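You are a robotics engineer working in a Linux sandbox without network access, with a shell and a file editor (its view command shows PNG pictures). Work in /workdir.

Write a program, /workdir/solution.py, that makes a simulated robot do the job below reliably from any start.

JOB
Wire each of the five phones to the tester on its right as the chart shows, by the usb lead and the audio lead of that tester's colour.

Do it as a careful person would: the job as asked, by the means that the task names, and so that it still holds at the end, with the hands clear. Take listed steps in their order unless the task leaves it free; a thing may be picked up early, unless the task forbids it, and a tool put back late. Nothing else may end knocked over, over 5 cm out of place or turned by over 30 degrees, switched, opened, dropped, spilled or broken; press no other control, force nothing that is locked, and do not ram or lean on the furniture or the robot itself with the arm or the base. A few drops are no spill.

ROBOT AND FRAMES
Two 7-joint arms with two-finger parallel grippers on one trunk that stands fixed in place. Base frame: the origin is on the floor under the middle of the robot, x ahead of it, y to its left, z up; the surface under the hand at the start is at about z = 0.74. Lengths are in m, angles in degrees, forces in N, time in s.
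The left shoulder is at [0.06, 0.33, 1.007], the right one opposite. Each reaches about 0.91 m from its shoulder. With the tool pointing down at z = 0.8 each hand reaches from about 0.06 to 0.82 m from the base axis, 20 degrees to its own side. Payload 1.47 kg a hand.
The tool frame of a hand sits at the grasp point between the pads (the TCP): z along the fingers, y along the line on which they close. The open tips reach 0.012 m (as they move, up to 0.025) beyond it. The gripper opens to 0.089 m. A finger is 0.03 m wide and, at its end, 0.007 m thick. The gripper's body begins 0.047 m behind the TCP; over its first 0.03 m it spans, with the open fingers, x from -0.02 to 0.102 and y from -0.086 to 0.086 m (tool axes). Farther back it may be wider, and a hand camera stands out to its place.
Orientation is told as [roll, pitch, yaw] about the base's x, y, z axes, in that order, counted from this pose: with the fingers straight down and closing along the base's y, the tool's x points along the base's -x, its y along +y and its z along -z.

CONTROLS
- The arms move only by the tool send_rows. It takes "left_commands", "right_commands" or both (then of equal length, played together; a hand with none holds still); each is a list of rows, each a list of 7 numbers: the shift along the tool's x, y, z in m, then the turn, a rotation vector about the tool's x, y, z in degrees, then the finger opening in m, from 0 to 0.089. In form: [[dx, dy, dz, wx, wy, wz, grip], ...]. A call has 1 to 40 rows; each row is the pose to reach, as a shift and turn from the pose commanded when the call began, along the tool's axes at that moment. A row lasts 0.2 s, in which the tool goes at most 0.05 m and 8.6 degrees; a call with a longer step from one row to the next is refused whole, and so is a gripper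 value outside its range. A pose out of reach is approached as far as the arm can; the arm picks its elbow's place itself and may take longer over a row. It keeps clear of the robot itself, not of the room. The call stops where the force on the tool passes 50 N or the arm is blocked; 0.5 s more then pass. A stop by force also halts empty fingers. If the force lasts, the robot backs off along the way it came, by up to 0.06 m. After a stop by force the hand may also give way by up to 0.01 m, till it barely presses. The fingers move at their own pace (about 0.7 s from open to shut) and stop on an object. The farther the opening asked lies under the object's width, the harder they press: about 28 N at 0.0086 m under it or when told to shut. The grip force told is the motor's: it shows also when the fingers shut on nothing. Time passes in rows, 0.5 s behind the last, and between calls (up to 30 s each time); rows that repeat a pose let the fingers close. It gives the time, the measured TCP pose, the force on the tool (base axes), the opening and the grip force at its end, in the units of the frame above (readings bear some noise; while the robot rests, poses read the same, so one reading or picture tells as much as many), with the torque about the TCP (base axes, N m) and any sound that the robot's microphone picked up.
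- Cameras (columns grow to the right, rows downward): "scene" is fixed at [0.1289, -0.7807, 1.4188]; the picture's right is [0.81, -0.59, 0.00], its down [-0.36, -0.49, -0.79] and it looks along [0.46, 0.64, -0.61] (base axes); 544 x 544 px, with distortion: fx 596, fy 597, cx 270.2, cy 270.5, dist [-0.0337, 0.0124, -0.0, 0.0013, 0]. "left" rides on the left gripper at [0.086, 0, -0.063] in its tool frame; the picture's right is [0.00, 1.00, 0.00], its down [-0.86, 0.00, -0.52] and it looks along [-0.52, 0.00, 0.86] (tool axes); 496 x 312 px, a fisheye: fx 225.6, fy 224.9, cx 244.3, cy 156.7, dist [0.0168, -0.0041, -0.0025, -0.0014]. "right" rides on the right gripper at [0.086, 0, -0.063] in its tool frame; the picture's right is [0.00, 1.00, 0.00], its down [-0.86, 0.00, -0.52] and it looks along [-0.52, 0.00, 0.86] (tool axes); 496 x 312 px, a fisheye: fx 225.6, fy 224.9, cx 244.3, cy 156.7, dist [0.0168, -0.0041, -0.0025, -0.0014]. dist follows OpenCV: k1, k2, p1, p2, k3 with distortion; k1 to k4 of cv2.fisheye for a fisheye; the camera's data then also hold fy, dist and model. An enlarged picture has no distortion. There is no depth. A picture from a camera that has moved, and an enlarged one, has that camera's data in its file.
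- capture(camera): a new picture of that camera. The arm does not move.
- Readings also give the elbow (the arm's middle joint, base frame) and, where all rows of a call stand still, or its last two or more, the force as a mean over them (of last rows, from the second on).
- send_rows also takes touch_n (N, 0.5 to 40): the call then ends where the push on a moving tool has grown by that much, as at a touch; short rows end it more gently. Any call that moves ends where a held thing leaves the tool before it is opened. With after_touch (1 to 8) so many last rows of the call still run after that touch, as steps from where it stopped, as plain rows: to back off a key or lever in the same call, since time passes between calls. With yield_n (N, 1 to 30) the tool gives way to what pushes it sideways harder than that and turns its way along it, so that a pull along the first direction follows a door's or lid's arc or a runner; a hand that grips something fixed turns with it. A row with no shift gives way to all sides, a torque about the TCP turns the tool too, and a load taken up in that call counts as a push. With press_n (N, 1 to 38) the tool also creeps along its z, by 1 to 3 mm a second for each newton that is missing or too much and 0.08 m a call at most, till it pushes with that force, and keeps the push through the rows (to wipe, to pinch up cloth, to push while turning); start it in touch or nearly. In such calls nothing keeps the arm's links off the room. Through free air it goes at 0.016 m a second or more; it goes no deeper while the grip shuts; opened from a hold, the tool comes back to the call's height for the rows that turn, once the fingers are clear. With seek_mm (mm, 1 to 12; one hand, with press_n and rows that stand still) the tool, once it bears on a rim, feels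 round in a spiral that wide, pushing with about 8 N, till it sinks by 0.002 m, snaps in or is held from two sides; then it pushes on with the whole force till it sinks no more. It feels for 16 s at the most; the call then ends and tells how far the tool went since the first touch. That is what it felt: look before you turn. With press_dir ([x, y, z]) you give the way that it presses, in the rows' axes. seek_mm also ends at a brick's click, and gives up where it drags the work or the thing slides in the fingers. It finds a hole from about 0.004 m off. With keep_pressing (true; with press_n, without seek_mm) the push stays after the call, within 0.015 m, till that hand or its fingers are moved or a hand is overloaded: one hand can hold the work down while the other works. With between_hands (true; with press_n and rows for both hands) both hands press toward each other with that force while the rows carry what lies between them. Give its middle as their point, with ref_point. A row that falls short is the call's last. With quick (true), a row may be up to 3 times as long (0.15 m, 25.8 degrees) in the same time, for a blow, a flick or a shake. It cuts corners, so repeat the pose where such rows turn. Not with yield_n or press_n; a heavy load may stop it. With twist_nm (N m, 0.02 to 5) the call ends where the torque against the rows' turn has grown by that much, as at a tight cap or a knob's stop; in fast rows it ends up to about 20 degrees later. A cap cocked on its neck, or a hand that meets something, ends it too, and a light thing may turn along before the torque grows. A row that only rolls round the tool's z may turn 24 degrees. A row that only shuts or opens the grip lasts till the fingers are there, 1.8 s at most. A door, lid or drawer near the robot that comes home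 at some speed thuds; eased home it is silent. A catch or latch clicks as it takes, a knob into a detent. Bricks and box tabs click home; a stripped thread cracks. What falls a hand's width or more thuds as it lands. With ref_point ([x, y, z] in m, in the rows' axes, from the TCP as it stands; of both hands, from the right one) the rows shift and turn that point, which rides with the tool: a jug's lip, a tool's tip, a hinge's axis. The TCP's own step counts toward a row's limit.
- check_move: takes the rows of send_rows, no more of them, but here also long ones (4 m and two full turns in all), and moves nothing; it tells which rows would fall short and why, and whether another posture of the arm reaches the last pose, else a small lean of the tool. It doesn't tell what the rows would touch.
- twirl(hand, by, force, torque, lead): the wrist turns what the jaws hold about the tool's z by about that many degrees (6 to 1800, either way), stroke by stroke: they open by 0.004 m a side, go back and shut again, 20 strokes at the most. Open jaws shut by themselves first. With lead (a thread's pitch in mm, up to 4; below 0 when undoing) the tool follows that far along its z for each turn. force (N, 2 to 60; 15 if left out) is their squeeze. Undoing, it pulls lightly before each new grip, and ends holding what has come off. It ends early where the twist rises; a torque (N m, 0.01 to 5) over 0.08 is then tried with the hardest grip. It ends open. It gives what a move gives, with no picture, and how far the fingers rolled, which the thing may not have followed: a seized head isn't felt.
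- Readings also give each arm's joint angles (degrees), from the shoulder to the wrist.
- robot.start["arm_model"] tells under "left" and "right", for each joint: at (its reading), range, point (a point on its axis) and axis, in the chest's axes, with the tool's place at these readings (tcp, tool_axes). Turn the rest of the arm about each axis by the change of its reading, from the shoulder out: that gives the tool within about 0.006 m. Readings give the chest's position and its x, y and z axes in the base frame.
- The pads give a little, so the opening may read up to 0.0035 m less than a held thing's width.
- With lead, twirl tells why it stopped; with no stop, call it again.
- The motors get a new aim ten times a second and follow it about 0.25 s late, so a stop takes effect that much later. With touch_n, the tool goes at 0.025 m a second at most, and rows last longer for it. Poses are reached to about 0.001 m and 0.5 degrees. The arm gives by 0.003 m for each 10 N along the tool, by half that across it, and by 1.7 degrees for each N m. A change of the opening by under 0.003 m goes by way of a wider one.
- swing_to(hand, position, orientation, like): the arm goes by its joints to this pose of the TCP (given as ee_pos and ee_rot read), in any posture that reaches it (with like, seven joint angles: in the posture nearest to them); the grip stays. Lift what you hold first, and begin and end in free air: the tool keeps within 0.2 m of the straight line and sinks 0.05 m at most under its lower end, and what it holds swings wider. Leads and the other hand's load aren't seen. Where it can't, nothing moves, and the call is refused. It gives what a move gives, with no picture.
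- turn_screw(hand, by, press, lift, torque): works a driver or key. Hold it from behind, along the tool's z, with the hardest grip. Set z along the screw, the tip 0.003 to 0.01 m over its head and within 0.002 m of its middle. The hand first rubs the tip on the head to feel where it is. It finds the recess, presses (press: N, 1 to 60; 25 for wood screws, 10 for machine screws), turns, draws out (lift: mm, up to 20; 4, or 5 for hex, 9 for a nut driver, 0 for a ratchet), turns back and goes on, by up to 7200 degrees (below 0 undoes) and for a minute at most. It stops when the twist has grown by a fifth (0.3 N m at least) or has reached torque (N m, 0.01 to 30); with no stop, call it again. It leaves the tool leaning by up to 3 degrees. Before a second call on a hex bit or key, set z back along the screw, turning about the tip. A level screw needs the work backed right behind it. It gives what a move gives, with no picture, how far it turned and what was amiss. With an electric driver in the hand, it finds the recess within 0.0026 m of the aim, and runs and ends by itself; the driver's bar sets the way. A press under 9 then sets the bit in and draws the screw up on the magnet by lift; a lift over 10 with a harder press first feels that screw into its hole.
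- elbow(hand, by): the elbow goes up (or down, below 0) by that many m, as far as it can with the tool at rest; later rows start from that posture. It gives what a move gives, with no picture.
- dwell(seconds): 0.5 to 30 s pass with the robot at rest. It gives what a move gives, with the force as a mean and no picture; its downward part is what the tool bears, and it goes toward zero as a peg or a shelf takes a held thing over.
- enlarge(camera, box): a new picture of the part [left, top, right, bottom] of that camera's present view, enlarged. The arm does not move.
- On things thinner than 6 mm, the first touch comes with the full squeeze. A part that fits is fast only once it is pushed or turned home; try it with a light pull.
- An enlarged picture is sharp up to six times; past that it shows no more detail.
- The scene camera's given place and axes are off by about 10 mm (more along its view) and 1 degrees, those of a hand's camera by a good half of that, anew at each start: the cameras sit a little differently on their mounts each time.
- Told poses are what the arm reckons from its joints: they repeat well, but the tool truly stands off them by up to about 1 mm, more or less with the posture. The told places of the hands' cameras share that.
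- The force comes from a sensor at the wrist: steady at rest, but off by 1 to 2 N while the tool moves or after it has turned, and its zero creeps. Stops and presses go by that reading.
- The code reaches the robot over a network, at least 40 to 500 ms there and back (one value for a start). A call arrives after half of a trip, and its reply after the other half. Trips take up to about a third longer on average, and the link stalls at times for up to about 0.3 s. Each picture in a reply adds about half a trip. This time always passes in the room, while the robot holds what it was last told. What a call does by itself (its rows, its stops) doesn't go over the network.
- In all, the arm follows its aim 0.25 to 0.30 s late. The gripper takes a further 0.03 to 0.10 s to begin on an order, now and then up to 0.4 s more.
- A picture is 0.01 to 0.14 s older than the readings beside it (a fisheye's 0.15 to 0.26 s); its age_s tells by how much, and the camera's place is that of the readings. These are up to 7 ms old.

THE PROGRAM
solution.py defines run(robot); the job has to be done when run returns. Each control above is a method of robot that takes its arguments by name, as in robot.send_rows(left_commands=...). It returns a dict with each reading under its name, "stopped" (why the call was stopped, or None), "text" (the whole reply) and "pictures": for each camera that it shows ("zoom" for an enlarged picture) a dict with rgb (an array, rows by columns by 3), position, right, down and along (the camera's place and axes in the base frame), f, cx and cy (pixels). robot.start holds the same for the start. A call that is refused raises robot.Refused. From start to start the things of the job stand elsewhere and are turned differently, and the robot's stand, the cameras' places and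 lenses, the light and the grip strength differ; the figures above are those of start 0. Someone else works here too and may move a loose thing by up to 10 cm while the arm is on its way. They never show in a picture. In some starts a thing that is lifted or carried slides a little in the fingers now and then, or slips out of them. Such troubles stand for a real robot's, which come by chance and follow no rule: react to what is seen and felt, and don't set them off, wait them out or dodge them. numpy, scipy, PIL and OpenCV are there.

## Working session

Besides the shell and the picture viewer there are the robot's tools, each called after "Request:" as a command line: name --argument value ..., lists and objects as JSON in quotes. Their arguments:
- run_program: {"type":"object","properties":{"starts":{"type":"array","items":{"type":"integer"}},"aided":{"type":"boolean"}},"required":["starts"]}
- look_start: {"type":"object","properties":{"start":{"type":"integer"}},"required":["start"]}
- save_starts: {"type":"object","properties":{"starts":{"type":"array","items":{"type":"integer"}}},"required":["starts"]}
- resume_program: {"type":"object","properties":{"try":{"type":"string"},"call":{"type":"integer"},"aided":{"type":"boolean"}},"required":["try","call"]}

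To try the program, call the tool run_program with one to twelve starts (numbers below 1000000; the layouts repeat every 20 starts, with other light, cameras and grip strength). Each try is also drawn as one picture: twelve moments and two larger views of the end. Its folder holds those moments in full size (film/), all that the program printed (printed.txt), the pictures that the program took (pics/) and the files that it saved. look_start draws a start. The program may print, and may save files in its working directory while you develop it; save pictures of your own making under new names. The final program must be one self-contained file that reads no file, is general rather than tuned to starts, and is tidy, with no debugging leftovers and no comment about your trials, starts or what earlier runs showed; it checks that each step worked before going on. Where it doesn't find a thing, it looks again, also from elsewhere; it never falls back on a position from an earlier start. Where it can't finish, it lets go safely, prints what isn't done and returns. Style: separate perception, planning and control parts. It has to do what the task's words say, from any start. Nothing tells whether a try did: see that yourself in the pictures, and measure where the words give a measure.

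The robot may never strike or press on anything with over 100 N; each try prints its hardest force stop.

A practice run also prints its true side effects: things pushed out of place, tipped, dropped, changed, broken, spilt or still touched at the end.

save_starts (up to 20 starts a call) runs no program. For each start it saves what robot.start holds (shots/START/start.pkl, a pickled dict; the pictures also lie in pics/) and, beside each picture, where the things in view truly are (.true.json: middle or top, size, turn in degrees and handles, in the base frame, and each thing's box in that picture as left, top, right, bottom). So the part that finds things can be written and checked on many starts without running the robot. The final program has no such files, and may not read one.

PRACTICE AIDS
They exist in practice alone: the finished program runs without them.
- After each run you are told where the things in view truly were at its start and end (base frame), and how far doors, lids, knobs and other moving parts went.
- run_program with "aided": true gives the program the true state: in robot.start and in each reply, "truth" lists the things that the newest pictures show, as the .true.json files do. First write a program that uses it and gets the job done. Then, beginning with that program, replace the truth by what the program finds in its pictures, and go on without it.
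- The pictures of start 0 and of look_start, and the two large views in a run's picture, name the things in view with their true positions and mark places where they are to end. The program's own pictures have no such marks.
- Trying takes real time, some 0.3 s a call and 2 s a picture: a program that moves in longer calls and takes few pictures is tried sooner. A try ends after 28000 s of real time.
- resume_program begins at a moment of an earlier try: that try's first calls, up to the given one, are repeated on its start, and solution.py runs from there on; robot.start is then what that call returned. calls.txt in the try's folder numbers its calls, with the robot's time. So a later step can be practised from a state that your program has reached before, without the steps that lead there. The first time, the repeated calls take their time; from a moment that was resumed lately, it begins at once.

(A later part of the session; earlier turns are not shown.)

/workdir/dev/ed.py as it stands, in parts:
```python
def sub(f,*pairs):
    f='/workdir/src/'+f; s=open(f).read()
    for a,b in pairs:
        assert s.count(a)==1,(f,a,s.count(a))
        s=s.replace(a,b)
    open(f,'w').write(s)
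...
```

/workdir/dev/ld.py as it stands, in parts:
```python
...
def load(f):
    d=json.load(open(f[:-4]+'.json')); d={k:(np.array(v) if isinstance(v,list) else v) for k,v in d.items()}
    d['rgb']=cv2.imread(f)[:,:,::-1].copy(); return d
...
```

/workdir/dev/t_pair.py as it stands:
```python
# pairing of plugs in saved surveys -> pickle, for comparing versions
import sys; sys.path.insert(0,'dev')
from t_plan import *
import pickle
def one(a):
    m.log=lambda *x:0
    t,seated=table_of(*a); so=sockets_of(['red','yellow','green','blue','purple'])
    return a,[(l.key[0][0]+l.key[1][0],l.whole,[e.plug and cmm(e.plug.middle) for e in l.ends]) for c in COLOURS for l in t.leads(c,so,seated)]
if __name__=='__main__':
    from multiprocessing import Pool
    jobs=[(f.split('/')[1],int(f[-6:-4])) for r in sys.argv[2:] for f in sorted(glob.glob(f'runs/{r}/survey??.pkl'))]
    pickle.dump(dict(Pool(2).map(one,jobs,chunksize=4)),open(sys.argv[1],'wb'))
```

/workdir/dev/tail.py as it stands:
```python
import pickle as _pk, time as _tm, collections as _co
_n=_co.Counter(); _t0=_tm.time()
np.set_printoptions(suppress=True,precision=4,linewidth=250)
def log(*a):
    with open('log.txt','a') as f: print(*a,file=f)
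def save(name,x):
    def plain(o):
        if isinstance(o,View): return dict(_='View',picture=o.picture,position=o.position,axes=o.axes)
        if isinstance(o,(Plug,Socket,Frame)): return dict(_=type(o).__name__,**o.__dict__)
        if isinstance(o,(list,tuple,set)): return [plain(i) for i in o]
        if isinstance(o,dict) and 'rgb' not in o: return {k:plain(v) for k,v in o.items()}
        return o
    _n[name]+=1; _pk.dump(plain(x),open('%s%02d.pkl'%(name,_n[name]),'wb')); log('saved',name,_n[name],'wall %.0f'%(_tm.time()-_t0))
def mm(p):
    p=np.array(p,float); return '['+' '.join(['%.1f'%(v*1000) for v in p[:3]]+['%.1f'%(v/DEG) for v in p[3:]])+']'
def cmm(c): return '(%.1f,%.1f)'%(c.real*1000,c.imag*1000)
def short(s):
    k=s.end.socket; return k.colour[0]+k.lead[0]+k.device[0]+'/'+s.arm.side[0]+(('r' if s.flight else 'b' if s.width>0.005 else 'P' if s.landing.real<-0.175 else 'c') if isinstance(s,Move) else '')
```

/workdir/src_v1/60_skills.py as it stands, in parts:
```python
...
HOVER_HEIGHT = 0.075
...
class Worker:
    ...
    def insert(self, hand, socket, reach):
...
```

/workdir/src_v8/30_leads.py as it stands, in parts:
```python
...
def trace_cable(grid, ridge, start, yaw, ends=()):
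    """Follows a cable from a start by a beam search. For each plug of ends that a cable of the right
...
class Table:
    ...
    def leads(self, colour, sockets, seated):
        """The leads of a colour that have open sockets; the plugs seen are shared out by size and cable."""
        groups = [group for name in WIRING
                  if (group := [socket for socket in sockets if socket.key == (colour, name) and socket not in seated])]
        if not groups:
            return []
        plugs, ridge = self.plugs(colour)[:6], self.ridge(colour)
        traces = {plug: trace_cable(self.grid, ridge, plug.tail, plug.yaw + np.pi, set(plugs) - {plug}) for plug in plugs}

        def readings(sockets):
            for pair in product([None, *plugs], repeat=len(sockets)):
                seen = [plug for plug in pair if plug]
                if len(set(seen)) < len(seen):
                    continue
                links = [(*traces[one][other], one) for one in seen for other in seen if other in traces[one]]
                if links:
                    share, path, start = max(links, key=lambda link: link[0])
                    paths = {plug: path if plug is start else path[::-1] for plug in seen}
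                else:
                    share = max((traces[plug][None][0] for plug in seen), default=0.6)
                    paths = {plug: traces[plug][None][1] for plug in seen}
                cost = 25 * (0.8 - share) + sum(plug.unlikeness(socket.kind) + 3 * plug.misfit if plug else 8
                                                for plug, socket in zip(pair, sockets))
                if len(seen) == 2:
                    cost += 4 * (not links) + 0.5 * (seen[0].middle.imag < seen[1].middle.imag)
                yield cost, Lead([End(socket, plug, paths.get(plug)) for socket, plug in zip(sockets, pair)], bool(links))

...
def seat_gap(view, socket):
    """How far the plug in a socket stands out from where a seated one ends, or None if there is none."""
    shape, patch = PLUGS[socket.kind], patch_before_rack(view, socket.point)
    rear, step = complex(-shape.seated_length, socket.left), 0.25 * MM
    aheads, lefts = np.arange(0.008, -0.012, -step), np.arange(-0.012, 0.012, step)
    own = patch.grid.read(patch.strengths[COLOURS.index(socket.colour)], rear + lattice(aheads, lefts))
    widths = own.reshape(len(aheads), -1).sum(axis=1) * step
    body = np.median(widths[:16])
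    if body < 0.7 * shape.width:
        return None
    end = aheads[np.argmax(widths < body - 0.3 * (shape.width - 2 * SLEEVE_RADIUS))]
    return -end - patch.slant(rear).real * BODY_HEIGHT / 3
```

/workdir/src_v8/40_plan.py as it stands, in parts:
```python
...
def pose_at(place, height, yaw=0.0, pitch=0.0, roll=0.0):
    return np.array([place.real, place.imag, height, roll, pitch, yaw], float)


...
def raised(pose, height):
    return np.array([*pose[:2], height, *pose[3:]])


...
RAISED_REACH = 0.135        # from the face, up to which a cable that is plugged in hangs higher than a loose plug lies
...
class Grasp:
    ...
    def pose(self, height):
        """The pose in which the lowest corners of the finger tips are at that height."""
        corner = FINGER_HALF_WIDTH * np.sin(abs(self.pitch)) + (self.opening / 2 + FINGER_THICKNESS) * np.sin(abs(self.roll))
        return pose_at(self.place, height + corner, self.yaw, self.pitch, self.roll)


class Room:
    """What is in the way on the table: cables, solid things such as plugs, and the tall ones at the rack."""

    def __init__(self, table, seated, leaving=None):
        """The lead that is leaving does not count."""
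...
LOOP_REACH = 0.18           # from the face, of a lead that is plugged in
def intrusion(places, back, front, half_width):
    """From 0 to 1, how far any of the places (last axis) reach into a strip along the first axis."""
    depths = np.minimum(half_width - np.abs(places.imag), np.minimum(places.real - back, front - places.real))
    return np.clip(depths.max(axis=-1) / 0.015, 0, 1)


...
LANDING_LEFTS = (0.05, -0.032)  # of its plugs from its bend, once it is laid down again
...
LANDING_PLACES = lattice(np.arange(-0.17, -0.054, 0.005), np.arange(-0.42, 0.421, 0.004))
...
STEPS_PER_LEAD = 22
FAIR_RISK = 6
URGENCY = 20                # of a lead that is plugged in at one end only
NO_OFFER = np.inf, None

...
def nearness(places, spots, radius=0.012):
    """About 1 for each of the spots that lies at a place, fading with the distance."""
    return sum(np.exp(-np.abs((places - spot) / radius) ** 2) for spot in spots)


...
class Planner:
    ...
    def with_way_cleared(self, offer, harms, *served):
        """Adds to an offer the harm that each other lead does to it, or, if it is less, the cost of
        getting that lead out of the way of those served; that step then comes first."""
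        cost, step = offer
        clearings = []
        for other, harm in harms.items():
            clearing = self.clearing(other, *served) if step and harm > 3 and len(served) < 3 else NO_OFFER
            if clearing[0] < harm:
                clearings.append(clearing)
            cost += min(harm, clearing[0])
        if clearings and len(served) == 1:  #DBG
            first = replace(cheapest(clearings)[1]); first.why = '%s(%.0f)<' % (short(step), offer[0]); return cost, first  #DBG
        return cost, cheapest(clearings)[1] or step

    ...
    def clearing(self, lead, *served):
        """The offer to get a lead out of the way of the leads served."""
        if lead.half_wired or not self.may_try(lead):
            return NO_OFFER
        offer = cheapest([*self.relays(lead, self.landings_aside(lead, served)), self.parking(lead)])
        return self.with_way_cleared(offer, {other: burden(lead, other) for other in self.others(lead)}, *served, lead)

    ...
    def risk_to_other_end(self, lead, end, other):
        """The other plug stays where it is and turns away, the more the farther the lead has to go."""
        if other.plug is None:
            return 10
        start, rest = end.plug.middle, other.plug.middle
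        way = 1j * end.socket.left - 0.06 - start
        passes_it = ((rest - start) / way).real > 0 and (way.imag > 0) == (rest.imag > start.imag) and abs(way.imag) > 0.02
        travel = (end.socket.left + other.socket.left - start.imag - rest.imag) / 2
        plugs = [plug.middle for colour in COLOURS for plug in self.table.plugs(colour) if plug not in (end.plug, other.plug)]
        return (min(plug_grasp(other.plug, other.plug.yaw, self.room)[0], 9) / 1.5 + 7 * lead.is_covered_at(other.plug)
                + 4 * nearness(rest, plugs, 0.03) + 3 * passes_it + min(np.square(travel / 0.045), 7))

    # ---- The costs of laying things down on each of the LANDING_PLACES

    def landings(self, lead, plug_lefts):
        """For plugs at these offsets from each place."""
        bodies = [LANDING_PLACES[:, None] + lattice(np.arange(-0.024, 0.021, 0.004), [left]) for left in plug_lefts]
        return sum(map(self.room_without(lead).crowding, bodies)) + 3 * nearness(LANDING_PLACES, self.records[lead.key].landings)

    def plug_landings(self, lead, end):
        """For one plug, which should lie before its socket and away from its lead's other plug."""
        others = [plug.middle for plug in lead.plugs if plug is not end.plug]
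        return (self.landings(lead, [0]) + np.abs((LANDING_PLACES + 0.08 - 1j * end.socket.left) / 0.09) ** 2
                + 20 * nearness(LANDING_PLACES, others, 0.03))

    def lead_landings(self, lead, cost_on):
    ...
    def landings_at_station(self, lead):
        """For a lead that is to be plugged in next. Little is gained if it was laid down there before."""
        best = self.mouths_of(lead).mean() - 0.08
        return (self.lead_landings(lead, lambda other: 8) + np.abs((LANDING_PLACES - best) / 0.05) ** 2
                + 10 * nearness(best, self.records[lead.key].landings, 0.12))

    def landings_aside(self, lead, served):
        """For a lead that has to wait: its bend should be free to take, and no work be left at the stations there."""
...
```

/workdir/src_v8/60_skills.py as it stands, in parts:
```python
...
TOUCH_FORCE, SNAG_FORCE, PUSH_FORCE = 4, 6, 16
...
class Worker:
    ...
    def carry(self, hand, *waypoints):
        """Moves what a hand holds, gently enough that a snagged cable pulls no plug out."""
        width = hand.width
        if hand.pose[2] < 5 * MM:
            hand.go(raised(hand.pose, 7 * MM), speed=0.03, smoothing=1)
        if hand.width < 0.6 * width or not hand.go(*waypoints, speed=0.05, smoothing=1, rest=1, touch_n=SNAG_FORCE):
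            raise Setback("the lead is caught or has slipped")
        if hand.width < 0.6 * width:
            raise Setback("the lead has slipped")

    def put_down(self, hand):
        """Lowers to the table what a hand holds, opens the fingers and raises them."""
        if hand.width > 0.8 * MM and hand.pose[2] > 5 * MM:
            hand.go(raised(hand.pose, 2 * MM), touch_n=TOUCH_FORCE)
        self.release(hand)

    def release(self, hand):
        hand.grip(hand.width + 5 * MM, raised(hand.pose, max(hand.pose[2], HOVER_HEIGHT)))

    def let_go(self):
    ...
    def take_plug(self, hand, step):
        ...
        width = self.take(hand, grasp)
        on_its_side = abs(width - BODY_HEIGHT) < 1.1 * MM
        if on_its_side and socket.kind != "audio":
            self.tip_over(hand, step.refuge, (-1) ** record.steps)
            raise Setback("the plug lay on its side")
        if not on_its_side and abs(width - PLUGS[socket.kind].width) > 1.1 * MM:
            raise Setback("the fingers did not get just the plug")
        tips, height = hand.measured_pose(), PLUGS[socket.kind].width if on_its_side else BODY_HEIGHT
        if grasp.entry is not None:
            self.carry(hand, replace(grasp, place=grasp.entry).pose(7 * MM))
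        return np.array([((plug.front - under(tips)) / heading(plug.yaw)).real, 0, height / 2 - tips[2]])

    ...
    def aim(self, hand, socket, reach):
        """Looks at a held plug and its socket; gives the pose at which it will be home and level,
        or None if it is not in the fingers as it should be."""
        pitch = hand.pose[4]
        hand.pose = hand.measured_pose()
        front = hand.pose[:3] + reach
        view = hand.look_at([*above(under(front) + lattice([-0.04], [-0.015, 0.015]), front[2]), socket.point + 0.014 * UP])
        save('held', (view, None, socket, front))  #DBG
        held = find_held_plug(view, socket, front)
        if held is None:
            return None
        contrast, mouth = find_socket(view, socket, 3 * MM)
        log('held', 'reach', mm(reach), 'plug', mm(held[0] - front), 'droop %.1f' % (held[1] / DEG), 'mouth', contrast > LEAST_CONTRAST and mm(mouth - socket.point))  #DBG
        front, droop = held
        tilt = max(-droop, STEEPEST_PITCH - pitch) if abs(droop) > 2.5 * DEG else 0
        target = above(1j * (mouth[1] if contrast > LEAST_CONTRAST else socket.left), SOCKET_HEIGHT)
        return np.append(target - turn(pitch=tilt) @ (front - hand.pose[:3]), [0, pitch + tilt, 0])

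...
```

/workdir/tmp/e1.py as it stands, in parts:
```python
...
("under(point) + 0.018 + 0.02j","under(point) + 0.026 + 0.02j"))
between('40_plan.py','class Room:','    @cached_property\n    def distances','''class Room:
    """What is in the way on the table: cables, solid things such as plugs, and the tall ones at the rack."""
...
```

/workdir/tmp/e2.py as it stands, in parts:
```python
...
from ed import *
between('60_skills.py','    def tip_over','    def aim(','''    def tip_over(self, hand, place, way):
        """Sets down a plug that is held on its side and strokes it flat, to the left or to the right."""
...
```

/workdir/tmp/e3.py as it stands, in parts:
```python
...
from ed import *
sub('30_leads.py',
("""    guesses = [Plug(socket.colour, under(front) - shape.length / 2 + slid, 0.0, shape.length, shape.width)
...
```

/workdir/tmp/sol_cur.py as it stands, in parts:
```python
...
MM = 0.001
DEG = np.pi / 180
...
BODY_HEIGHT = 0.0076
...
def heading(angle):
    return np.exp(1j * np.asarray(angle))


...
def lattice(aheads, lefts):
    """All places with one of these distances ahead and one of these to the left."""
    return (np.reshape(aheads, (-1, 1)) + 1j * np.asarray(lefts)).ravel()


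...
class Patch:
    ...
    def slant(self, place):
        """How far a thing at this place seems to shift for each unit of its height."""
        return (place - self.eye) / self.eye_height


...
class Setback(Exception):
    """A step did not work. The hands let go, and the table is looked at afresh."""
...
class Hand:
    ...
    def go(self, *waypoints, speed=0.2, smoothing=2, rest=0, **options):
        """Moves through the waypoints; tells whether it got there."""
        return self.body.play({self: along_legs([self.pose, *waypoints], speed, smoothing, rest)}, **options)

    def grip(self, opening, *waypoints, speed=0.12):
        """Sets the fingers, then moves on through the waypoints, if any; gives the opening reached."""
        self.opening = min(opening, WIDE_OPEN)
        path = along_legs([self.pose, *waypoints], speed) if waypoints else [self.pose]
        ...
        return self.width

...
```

```bash
cd /workdir && python3 - <<'E'
import sys; sys.path.insert(0,'dev')
from ed import *
sub('30_leads.py',
('''    return -end - patch.slant(rear).real * BODY_HEIGHT / 3''',
'''    gap = -end - patch.slant(rear).real * BODY_HEIGHT / 3
    return gap if gap > -3 * MM else None   # a plug that seems to be deeper lies on the table'''),
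('''        traces = {plug: trace_cable(self.grid, ridge, plug.tail, plug.yaw + np.pi, set(plugs) - {plug}) for plug in plugs}
''','''        traces = {plug: trace_cable(self.grid, ridge, plug.tail, plug.yaw + np.pi, set(plugs) - {plug}) for plug in plugs}
        linked = {plug for plug in plugs if any(share > 0.8 for end, (share, _) in traces[plug].items() if end)}
'''),
('''                    share, path, start = max(links, key=lambda link: link[0])
                    paths = {plug: path if plug is start else path[::-1] for plug in seen}
                else:
                    share = max((traces[plug][None][0] for plug in seen), default=0.6)
''','''                    share, path, start = max(links, key=lambda link: link[0])
                    paths = {plug: path if plug is start else path[::-1] for plug in seen}
                else:
                    share = max((traces[plug][None][0] for plug in seen), default=0.6) - 0.2 * len(linked.intersection(seen))
'''))
sub('40_plan.py',
('''FAIR_RISK = 6
''','''FAIR_RISK = 6
CLEARING_SHARE = 0.5        # of the risk in getting a lead out of the way; the rest comes anyway, when it is that lead's turn
'''),
('''            clearing = self.clearing(other, *served) if step and harm > 3 and len(served) < 3 else NO_OFFER
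            if clearing[0] < harm:
                clearings.append(clearing)
            cost += min(harm, clearing[0])
''','''            risk, clearing = self.clearing(other, *served) if step and harm > 3 and len(served) < 3 else NO_OFFER
            risk = min(risk, 4 + CLEARING_SHARE * risk)
            if risk < harm:
                clearings.append((risk, clearing))
            cost += min(harm, risk)
'''),
('''                + 4 * nearness(rest, plugs, 0.03) + 3 * passes_it + min(np.square(travel / 0.045), 7))
''','''                + 4 * nearness(rest, plugs, 0.03) + 3 * passes_it + min(np.square(travel / 0.045), 7)
                + 10 * self.on_other_loops(lead, np.array([rest])))

    def on_other_loops(self, lead, places):
        """From 0 to 1, how far any of the places (last axis) lie among the cables that hang from other stations."""
        return reduce(np.maximum, (intrusion(places - 1j * socket.left, -LOOP_REACH - 0.01, 0.05, 0.03)
                                   for socket in self.progress.seated if socket.colour != lead.colour), 0)
'''),
('''                + 20 * nearness(LANDING_PLACES, others, 0.03))
''','''                + 20 * nearness(LANDING_PLACES, others, 0.03) + 30 * self.on_other_loops(lead, LANDING_PLACES[:, None]))
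'''),
('''                + 10 * nearness(best, self.records[lead.key].landings, 0.12))
''','''                + 10 * nearness(best, self.records[lead.key].landings, 0.12)
                + 30 * self.on_other_loops(lead, LANDING_PLACES[:, None] + lattice([0], LANDING_LEFTS)))
'''))
sub('60_skills.py',
('''        if grasp.entry is not None:
            self.carry(hand, replace(grasp, place=grasp.entry).pose(7 * MM))
''','''        if grasp.entry is not None:
            self.carry(hand, replace(grasp, place=grasp.way_out).pose(7 * MM))
'''),
('''        front, droop = held
''','''        front, droop = held
        if droop < -9 * DEG:    # it looks that long when a cable lies across its pin
            return None
'''),
('''    def put_down(self, hand):
        """Lowers to the table what a hand holds, opens the fingers and raises them."""
        if hand.width > 0.8 * MM and hand.pose[2] > 5 * MM:
            hand.go(raised(hand.pose, 2 * MM), touch_n=TOUCH_FORCE)
        self.release(hand)

    def release(self, hand):
        hand.grip(hand.width + 5 * MM, raised(hand.pose, max(hand.pose[2], HOVER_HEIGHT)))
''','''    def put_down(self, hand, at_bend=False):
        """Lowers to the table what a hand holds, opens the fingers and raises them. A bend may cling
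        to the finger within it, so there they open wide as soon as they are above the cables."""
        if hand.width > 0.8 * MM and hand.pose[2] > 5 * MM:
            hand.go(raised(hand.pose, 2 * MM), touch_n=TOUCH_FORCE)
        if at_bend:
            hand.grip(hand.width + 5 * MM, raised(hand.pose, 0.016))
        self.release(hand, 0.05 if at_bend else 5 * MM)

    def release(self, hand, play=5 * MM):
        hand.grip(hand.width + play, raised(hand.pose, max(hand.pose[2], HOVER_HEIGHT)))
'''),
('''            raise Setback("the lead has slipped")
        self.put_down(hand)
''','''            raise Setback("the lead has slipped")
        self.put_down(hand, at_bend=bool(step.flight))
'''))
sub('40_plan.py',
('''        return pose_at(self.place, height + corner, self.yaw, self.pitch, self.roll)
''','''        return pose_at(self.place, height + corner, self.yaw, self.pitch, self.roll)

    @property
    def way_out(self):
        """The place to which a plug is drawn before it is raised, so that no raised cable is left over its pin."""
        return self.entry - np.clip(self.entry.real + RAISED_REACH + 0.01, 0, 0.025) * heading(self.yaw)
'''))
E
python3 dev/t_plan.py 029:121 16 24 25 26 029:129 22 23 24 029:133 15 18 19
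```

```text
121:16 2+4s (-100.0,176.0) gup/rb(7)<bup/lr:14.7 gup/r(7)<bup/lr:15.1 gat/lb(10)<bup/lr:15.2 gup/rr(9)<bup/lr:15.3 gat/lr(12)<bup/lr:17.2 gat/l(14)<bup/lr:18.4 bup/rr(5)<gup/rr:27.3 but/r(6)<gup/rr:27.8 put/r(3)<bap/rr:34.8 pat/rb(7)<gup/rr:41.7 pup/
121:24 2+2s (-224.7,-163.7) bup/rr(7)<pat/rP:24.1 but/rb(9)<pat/rP:25.8 put/r(3)<bap/rr:31.6 pap/rb(7)<bap/rr:33.0 pup/rr(8)<bap/rr:33.1 pat/r(7)<bap/rr:33.5 bap/rr(7)<pat/rP:36.3 but/r(20)<pat/rP:37.0 bat/rb(7)<pup/rr:38.2 bap/r(7)<pup/rr:38.6 pap/rr
121:25 2+2s (-224.9,-163.6) bup/rr(6)<pat/rP:22.8 bup/rb(10)<pat/rP:26.5 bup/r(15)<pat/rP:31.3 put/r(3)<bap/rr:32.0 pap/rb(7)<bap/rr:32.9 pup/rr(8)<bap/rr:33.4 pat/r(7)<bap/rr:33.6 bat/rb(7)<bup/rr:40.2 bap/r(7)<bup/rr:40.5 bap/rr(10)<pat/rP:42.1 pap/
121:26 2+2s (-224.5,-163.6) bup/rr(6)<pat/rP:22.8 but/rb(6)<pat/rP:22.9 bup/r(9)<pat/rP:25.4 put/r(3)<bap/rr:31.9 pap/rb(7)<bap/rr:32.9 pup/rr(8)<bap/rr:33.4 pat/r(7)<bap/rr:33.8 bat/rb(7)<pup/rr:39.5 bap/r(7)<pup/rr:39.9 bap/rr(10)<pat/rP:42.1 pap/rr
129:22 2+2s (-120.0,36.0) put/r(1)<pup/rr:15.2 bup/lb(10)<pap/rr:17.8 bup/lr(12)<pap/rr:20.0 pup/rr(7)<pup/rr:21.6 pat/r(6)<pup/rr:26.6 bap/r(7)<pap/rr:27.0 bat/rb(7)<pap/rr:27.1 pap/rr(9)<pup/rr:28.0 but/r(22)<pap/rr:29.3 bap/rr(17)<pap/rr:37.2
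129:23 2+2s (-120.0,100.0) put/r(1)<pup/rr:15.3 bup/rr(7)<bup/rr:17.5 but/lb(9)<bup/rr:19.2 pup/rr(6)<pup/rr:21.2 bap/r(7)<bup/rr:29.7 bat/rb(7)<bup/rr:29.7 but/r(21)<bup/rr:31.1 pap/rr(8)<bup/rr:32.0 pat/r(6)<bup/rr:32.1 bap/rr(17)<bup/rr:39.3
129:24 2+2s (-80.0,-92.0) bup/lc:-7.0 put/r(1)<pup/rr:15.4 pup/rr(7)<pup/rr:21.8 pap/rr(9)<pup/rr:27.4 pat/rb(7)<pup/rr:27.6 pap/r(11)<pup/rr:32.2 bap/r(7)<pap/rr:32.6 bat/rb(7)<pap/rr:32.7 bap/rr(18)<pap/rr:37.1
133:15 2+3s (-135.0,4.0) pap/rr(8)<bap/rr:18.6 gup/lb(7)<gut/rP:20.5 gap/lb(7)<gut/rP:20.6 pat/r(5)<bap/rr:20.9 gup/l(7)<gut/rP:21.0 gat/r(7)<gut/rP:21.1 gup/rr(9)<gut/rP:22.7 put/r(5)<bap/rr:23.0 pup/rr(6)<bap/rr:25.0 but/r(7)<pap/rr:29.1 bup/lb(7
133:18 3+3s (-95.0,-232.0) pup/rr:12.9 bap/rr(4)<gut/rP:15.6 pap/rr(7)<pup/rr:16.5 pap/rb(8)<pup/rr:17.9 pap/r(8)<pup/rr:18.0 bup/lb(7)<bap/lr:21.8 but/r(7)<bap/lr:21.8 pup/rc:22.4 bat/rb(7)<gut/rP:24.7 bat/r(7)<gut/rP:24.8 bup/rr(13)<bap/lr:27.7 gup
133:19 2+4s (-302.5,-326.3) pup/rb(7)<pap/rP:24.6 pat/rb(8)<pup/rP:26.1 pap/rr:26.4 pat/r(10)<pup/rP:28.0 but/rb(7)<bap/lr:28.6 but/r(7)<bap/lr:28.6 pup/rr:28.8 bap/lr(12)<gup/rr:29.7 gup/lb(7)<bap/lr:30.9 bat/rb(7)<gup/rr:30.9 gap/lb(7)<bap/lr:31.0 b
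```

```bash
cd /workdir && python3 dev/t_pair.py tmp/pair_new.pkl '029_start129' '029_start133' '029_start121' '029_start137' '029_start136' '028_start106'; python3 - <<'E'
import pickle
a,b=[pickle.load(open(f'/workdir/tmp/pair_{x}.pkl','rb')) for x in('old','new')]
print(len(a))
for k in a:
    if a[k]!=b[k]: print(k[0][9:],k[1],[x for x in a[k] if x not in b[k]],'->',[x for x in b[k] if x not in a[k]])
E
```

```text
338
129 19 [('pu', False, ['(-48.5,-187.3)', '(-111.3,-303.4)']), ('pa', False, ['(-66.5,-224.9)', '(-110.8,-259.9)'])] -> [('pu', True, ['(-110.8,-259.9)', '(-111.3,-303.4)']), ('pa', False, ['(-48.5,-187.3)', '(-66.5,-224.9)'])]
129 20 [('pu', False, ['(-48.5,-187.5)', '(-111.3,-303.5)']), ('pa', False, ['(-66.7,-225.0)', '(-110.9,-260.1)'])] -> [('pu', True, ['(-110.9,-260.1)', '(-111.3,-303.5)']), ('pa', False, ['(-48.5,-187.5)', '(-66.7,-225.0)'])]
129 21 [('pu', False, ['(-48.7,-187.3)', '(-111.4,-303.2)']), ('pa', False, ['(-66.7,-224.8)', '(-111.0,-259.8)'])] -> [('pu', True, ['(-111.0,-259.8)', '(-111.4,-303.2)']), ('pa', False, ['(-48.7,-187.3)', '(-66.7,-224.8)'])]
129 22 [('pu', False, ['(-48.8,-187.6)', '(-111.8,-303.5)']), ('pa', False, ['(-67.0,-225.0)', '(-111.1,-260.1)'])] -> [('pu', True, ['(-111.1,-260.1)', '(-111.8,-303.5)']), ('pa', False, ['(-48.8,-187.6)', '(-67.0,-225.0)'])]
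129 23 [('pu', False, ['(-66.7,-224.9)', '(-111.4,-303.2)']), ('pa', False, ['(-48.6,-187.3)', '(-111.0,-259.9)'])] -> [('pu', True, ['(-111.0,-259.9)', '(-111.4,-303.2)']), ('pa', False, ['(-48.6,-187.3)', '(-66.7,-224.9)'])]
129 24 [('bu', False, ['(-107.5,-398.6)']), ('ba', False, [None, '(-94.4,-359.1)']), ('pu', False, ['(-49.0,-187.7)', '(-111.8,-303.6)']), ('pa', False, ['(-67.0,-225.2)', '(-111.2,-260.3)'])] -> [('bu', False, [None]), ('ba', True, ['(-94.4,-359.1)', '(-107.5,-398.6)']), ('pu', True, ['(-111.2,-260.3)', '(-111.8,-303.6)']), ('pa', False, ['(-49.0,-187.7)', '(-67.0,-225.2)'])]
129 25 [('bu', False, ['(-107.4,-398.3)']), ('ba', False, [None, '(-94.4,-358.8)']), ('pu', False, ['(-48.8,-187.4)', '(-111.5,-303.3)']), ('pa', False, ['(-66.9,-224.9)', '(-111.1,-259.9)'])] -> [('bu', False, [None]), ('ba', True, ['(-94.4,-358.8)', '(-107.4,-398.3)']), ('pu', True, ['(-111.1,-259.9)', '(-111.5,-303.3)']), ('pa', False, ['(-48.8,-187.4)', '(-66.9,-224.9)'])]
129 26 [('bu', False, ['(-107.2,-397.9)']), ('ba', False, [None, '(-94.2,-358.7)']), ('pu', False, ['(-48.6,-187.3)', '(-111.4,-303.2)']), ('pa', False, ['(-66.7,-224.8)', '(-110.9,-259.8)'])] -> [('bu', False, [None]), ('ba', True, ['(-94.2,-358.7)', '(-107.2,-397.9)']), ('pu', True, ['(-110.9,-259.8)', '(-111.4,-303.2)']), ('pa', False, ['(-48.6,-187.3)', '(-66.7,-224.8)'])]
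129 27 [('bu', False, ['(-107.2,-397.8)']), ('ba', False, [None, '(-94.3,-358.6)']), ('pu', False, ['(-66.8,-224.8)', '(-111.5,-303.1)']), ('pa', False, ['(-48.8,-187.2)', '(-111.0,-259.8)'])] -> [('bu', False, [None]), ('ba', True, ['(-94.3,-358.6)', '(-107.2,-397.8)']), ('pu', True, ['(-111.0,-259.8)', '(-111.5,-303.1)']), ('pa', False, ['(-48.8,-187.2)', '(-66.8,-224.8)'])]
129 28 [('bu', False, ['(-107.1,-397.1)']), ('ba', False, [None, '(-94.3,-359.1)']), ('pu', False, ['(-66.8,-225.3)', '(-111.6,-303.6)']), ('pa', False, ['(-48.8,-187.7)', '(-111.0,-260.3)'])] -> [('bu', False, [None]), ('ba', True, ['(-94.3,-359.1)', '(-107.1,-397.1)']), ('pu', True, ['(-111.0,-260.3)', '(-111.6,-303.6)']), ('pa', False, ['(-48.8,-187.7)', '(-66.8,-225.3)'])]
129 29 [('bu', False, ['(-107.1,-396.9)']), ('ba', False, [None, '(-94.4,-359.0)']), ('pu', False, ['(-48.7,-187.5)', '(-111.6,-303.5)']), ('pa', False, ['(-66.9,-225.0)', '(-111.1,-260.1)'])] -> [('bu', False, [None]), ('ba', True, ['(-94.4,-359.0)', '(-107.1,-396.9)']), ('pu', True, ['(-111.1,-260.1)', '(-111.6,-303.5)']), ('pa', False, ['(-48.7,-187.5)', '(-66.9,-225.0)'])]
129 30 [('bu', False, ['(-106.7,-396.2)']), ('ba', False, [None, '(-94.3,-358.7)']), ('pu', False, ['(-66.8,-224.6)', '(-111.5,-303.2)']), ('pa', False, ['(-48.7,-187.1)', '(-111.0,-259.7)'])] -> [('bu', False, [None]), ('ba', True, ['(-94.3,-358.7)', '(-106.7,-396.2)']), ('pu', True, ['(-111.0,-259.7)', '(-111.5,-303.2)']), ('pa', False, ['(-48.7,-187.1)', '(-66.8,-224.6)'])]
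129 31 [('bu', False, ['(-106.9,-396.6)']), ('ba', False, [None, '(-94.3,-359.0)']), ('pu', False, ['(-48.6,-187.5)', '(-111.5,-303.5)']), ('pa', False, ['(-66.9,-225.0)', '(-111.0,-260.1)'])] -> [('bu', False, [None]), ('ba', True, ['(-94.3,-359.0)', '(-106.9,-396.6)']), ('pu', True, ['(-111.0,-260.1)', '(-111.5,-303.5)']), ('pa', False, ['(-48.6,-187.5)', '(-66.9,-225.0)'])]
129 32 [('bu', False, ['(-106.7,-396.0)']), ('ba', False, [None, '(-94.3,-358.9)']), ('pu', False, ['(-48.5,-187.5)', '(-111.5,-303.3)']), ('pa', False, ['(-66.8,-224.9)', '(-111.0,-260.0)'])] -> [('bu', False, [None]), ('ba', True, ['(-94.3,-358.9)', '(-106.7,-396.0)']), ('pu', True, ['(-111.0,-260.0)', '(-111.5,-303.3)']), ('pa', False, ['(-48.5,-187.5)', '(-66.8,-224.9)'])]
129 33 [('pu', False, ['(-48.8,-187.5)', '(-107.5,-298.8)']), ('pa', False, ['(-67.4,-224.9)', '(-111.1,-260.1)'])] -> [('pu', True, ['(-111.1,-260.1)', '(-107.5,-298.8)']), ('pa', False, ['(-48.8,-187.5)', '(-67.4,-224.9)'])]
129 34 [('pu', False, ['(-48.5,-187.4)', '(-107.3,-299.0)']), ('pa', False, ['(-67.1,-224.9)', '(-110.9,-260.1)'])] -> [('pu', True, ['(-110.9,-260.1)', '(-107.3,-299.0)']), ('pa', False, ['(-48.5,-187.4)', '(-67.1,-224.9)'])]
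133 21 [('pa', False, ['(-77.2,-307.8)'])] -> [('pa', False, ['(-151.7,-296.6)'])]
106 30 [('bu', False, ['(-92.2,-54.6)', '(-68.6,-233.5)']), ('ba', False, ['(-95.0,-85.6)', '(-77.2,-93.0)'])] -> [('bu', True, ['(-77.2,-93.0)', '(-68.6,-233.5)']), ('ba', False, ['(-92.2,-54.6)', '(-95.0,-85.6)'])]
106 32 [('bu', False, ['(-92.0,-56.2)', '(-93.7,-221.0)']), ('ba', False, ['(-90.6,-88.8)', '(-96.0,-149.1)'])] -> [('bu', True, ['(-96.0,-149.1)', '(-93.7,-221.0)']), ('ba', False, ['(-92.0,-56.2)', '(-90.6,-88.8)'])]
```

```bash
cd /workdir && python3 dev/an.py '028_start106' | cut -c1-1200; python3 dev/sv.py 028:106 @-0.13,0.16 28-33 029:133 21
```

```text
== 028_start106: [s1 8 bap/rr] put/r pup/rb pup/r pap/rr pap/r~-1 [s7 -17 pat/r p-15 !MISS] [s8 -16 pat/r DROOP-12 PUSH-F[-17.3] SEEK-F[-17.0] !NOTIN POP GAPS purple small None wide 0.7 audio 0.4 GAPS purple small None GAPS purple small None] pup/rb pat/r~-4 pup/rb [s12 -3 pup/rc !GONE] pup/rc pup/rc pup/r [s16 9 yup/lr] rat/l rap/l [s19 8 rup/lr] yut/l yup/l rut/l~1 rup/l [s24 11 gap/lr] yap/lr yat/l~0 yap/l~-13 [s28 15 gup/rr] bup/rr [s30 16 bup/r !MISS] [s31 9 bup/rr] [s32 16 bup/r !MISS] but/r bup/r [s35 8 bap/rr !GONE] gut/r gup/r [s38 10 bap/lb !CAUGHT] [s39 13 bat/lc !MISS] [s40 14 bat/rP !CAUGHT] [s41 13 bap/r p20] [s42 3 bat/lc !MISS] [s43 -4 bat/lc !CAUGHT] [s44 4 bat/lc !GONE] [s45 7 bat/lc POP GAPS green small 0.4 wide None GAPS green wide None GAPS green wide None GAPS blue small 0.4 wide 1.5 audio 0.9 PUSH-F[0.9]] [s46 9 gut/lc !CAUGHT POP] gut/r~-16 [s48 -18 bat/r p0 !CAUGHT] [s49 -14 bat/r !CAUGHT POP GAPS blue small None wide 0.2 audio 1.4 PUSH-F[-0.1] GAPS blue small None audio 0.9 GAPS blue small None] [s50 -12 bat/r POP] [s51 -1 bup/rc !MISS] bup/rc [s53 -18 bup/r p15 !SIDE] [s54 2 bup/rc !CAUGHT] [s55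 -16 bup/r !SIDE] [s56 3 bup/rc !CAUGHT] gap/lr [s58 3 gat/r 
```

View /workdir/tmp/a.png

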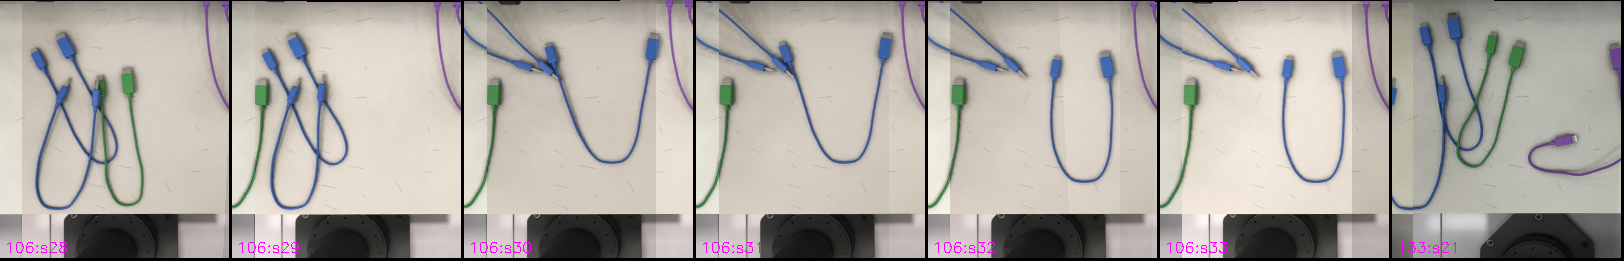

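```bash
cd /workdir && python3 dev/an.py '029_start12[2-68]' '029_start13[69]' | cut -c1-900; cat dev/mk.sh
```

```text
== 029_start122: [s1 9 yup/lr] rap/l rat/l rup/lr rut/l~0 rup/l [s7 13 bap/rr] pup/rr [s9 4 pup/r DROOP22] put/r pap/rr [s12 9 pap/rr] pap/r pat/r~3 [s15 15 yup/l] [s16 -16 yut/l PUSH-F[0.8]] [s17 19 gap/lr] [s18 15 yap/lr] yap/l yat/l~-7 [s21 8 bup/rr] gap/lr gat/r gap/l~0 [s25 17 bap/rr] gup/rr gup/r gut/r bup/rr bup/r but/r [s32 9 bap/r p-15 !MISS] [s33 11 bap/rr] [s34 12 bat/r p3] bap/r
== 029_start123: put/r pup/r [s3 11 yut/lP] rat/l rap/l~12 rup/lr [s7 10 gap/rr] yap/rr yap/l yat/r [s11 10 bup/rr] gap/rr [s13 8 gat/r] gap/lc gap/r [s16 11 rup/lr] rup/l rut/l~-1 [s19 13 bup/rr] yut/r yup/l [s22 22 pap/rr] gup/lb gup/r gut/r bap/rr [s27 9 bap/rb] [s28 14 bap/r] bat/rc bat/r bup/r but/r~2 pap/rr pap/r pat/r~-5
== 029_start124: [s1 10 bap/rr] put/r pup/r pap/rr [s5 12 pat/rb] [s6 10 pat/r] pap/rc pap/r [s9 12 bap/rr] [s10 12 gup/rP] bup/rr bup/r but/r [s14 9 bap/r p-2] bat/r [s16 12 yap/rr] gap/lr gap/l gat/r gup/r gut/r [s22 17 yup/lr] [s23 13 rap/lr] rat/l rap/l rup/lr rut/l~16 rup/l~-1 yup/lr yup/l yut/l~1 yap/rr yap/l [s34 -18 yat/r p-1 DROOP10]
== 029_start125: [s1 13 yut/lP] [s2 10 rup/lr] rap/lr [s4 9 rap/l] rat/lb rat/l [s7 10 rut/l p0] rup/l [s9 15 bat/rP] pup/rr put/r [s12 -20 pup/r DROOP8] pap/rr pat/r~1 pap/r [s16 18 gat/lP] [s17 11 yut/lb] yut/l yup/l [s20 24 bup/rr] yap/lr yat/l~-5 yap/l gat/r gap/l [s26 22 but/rP] [s27 16 gup/rr !MISS] [s28 24 gut/rb] [s29 23 gut/r] gup/l bup/r but/r bap/r bat/r
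== 029_start126: [s1 8 bap/rr] put/r pup/rb pup/r pap/rr pap/r [s7 -18 pat/r p-15 !MISS] [s8 -16 pat/r PUSH-F[1.2] PUSH-F[-1.5] PUSH-F[-4.0] !NOTIN] pat/rb pat/r~0 [s11 10 yup/lr] rat/l rap/l [s14 11 yup/lr] [s15 14 gup/rr] [s16 8 bap/rr] bap/r [s18 -16 bat/r p0 PUSH-F[1.3] PUSH-F[-1.2] PUSH-F[-0.0] !NOTIN] bat/r [s20 2 bup/rr !MISS] but/r bup/r [s23 14 yup/lr] rup/lr rut/l rup/l [s27 11 gap/lr] yap/lr yat/l yap/l yup/l yut/r~19 [s33 8 gat/rr] gut/r gup/r [s36 11 gap/lr] [s37 3 gat/r p-14 !MISS] gap/l [s39 -15 gat/l DROOP8 PUSH-F[-6.5] GAPS green audio None GAPS green audio None GAPS green audio None !plug has slipped] gat/lc [s41 -20 gat/r PUSH-F[-9.3] SEEK-T[3.2]]
== 029_start128: bap/rr pup/r put/r pap/rr pap/r pat/r~-20 [s7 12 yup/lr] rat/l rap/l [s10 15 rup/lr] rut/l~-2 rup/l gap/lr yut/l yup/l [s16 15 yap/lr] [s17 21 yap/l] yat/l~3 [s19 22 bap/rr] [s20 14 but/lP] gup/rr gup/l gut/r gap/lr bap/r [s26 -20 bat/r p2 DROOP9] [s27 9 but/rr] [s28 10 bup/r p1] [s29 -18 but/r p0 PUSH-F[2.4]] [s30 11 gap/lr] gap/l gat/lc gat/r
== 029_start136: [s1 10 bat/rP] pup/r put/r pap/rr pat/r pap/r [s7 11 yup/lr] rat/l rap/l [s10 13 gup/rr] bup/rr [s12 9 bup/rr] but/r~16 bup/r [s15 12 yap/lr] gap/rr gap/r gat/r gup/rr gut/r gup/r~2 bap/r bat/r [s24 17 yap/lr] [s25 14 yup/rr] rup/lr rut/l rup/l [s29 8 yap/rr] yap/l yat/l~0 [s32 10 yup/rr] yup/l~-1 [s34 -18 yut/l p-18 PUSH-F[-0.6] GAPS yellow wide None GAPS yellow wide None GAPS yellow wide None !plug has slipped] [s35 0 yut/lc !CAUGHT] [s36 5 yut/lc !CAUGHT] [s37 1 yut/lc !CAUGHT] [s38 -17 yut/r DROOP8 PUSH-F[1.2]]
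== 029_start139: yup/lr rat/l rap/l rup/lr rup/l rut/l~0 [s7 9 bat/rP] put/r pup/rb pup/r pap/rr pat/r~0 pap/r [s14 20 gup/rr] but/r bup/r [s17 22 gup/rr] bap/r bat/r [s20 36 gup/rr] [s21 23 yup/lr] [s22 11 yap/rr] gap/lr gat/r gap/l yap/rr yap/l [s28 -19 yat/l p22 !NOTIN] yat/r [s30 9 gup/r] [s31 -20 gut/r p17 DROOP8] [s32 10 yup/lr] yut/l~1 yup/l~-10
#!/bin/bash
cd /workdir && cat src/*.py dev/tail.py dev/${1:-main1}.py > solution.py && python3 -c "import ast;ast.parse(open('solution.py').read())" && (python3 -m pyflakes solution.py 2>/dev/null || true)
```

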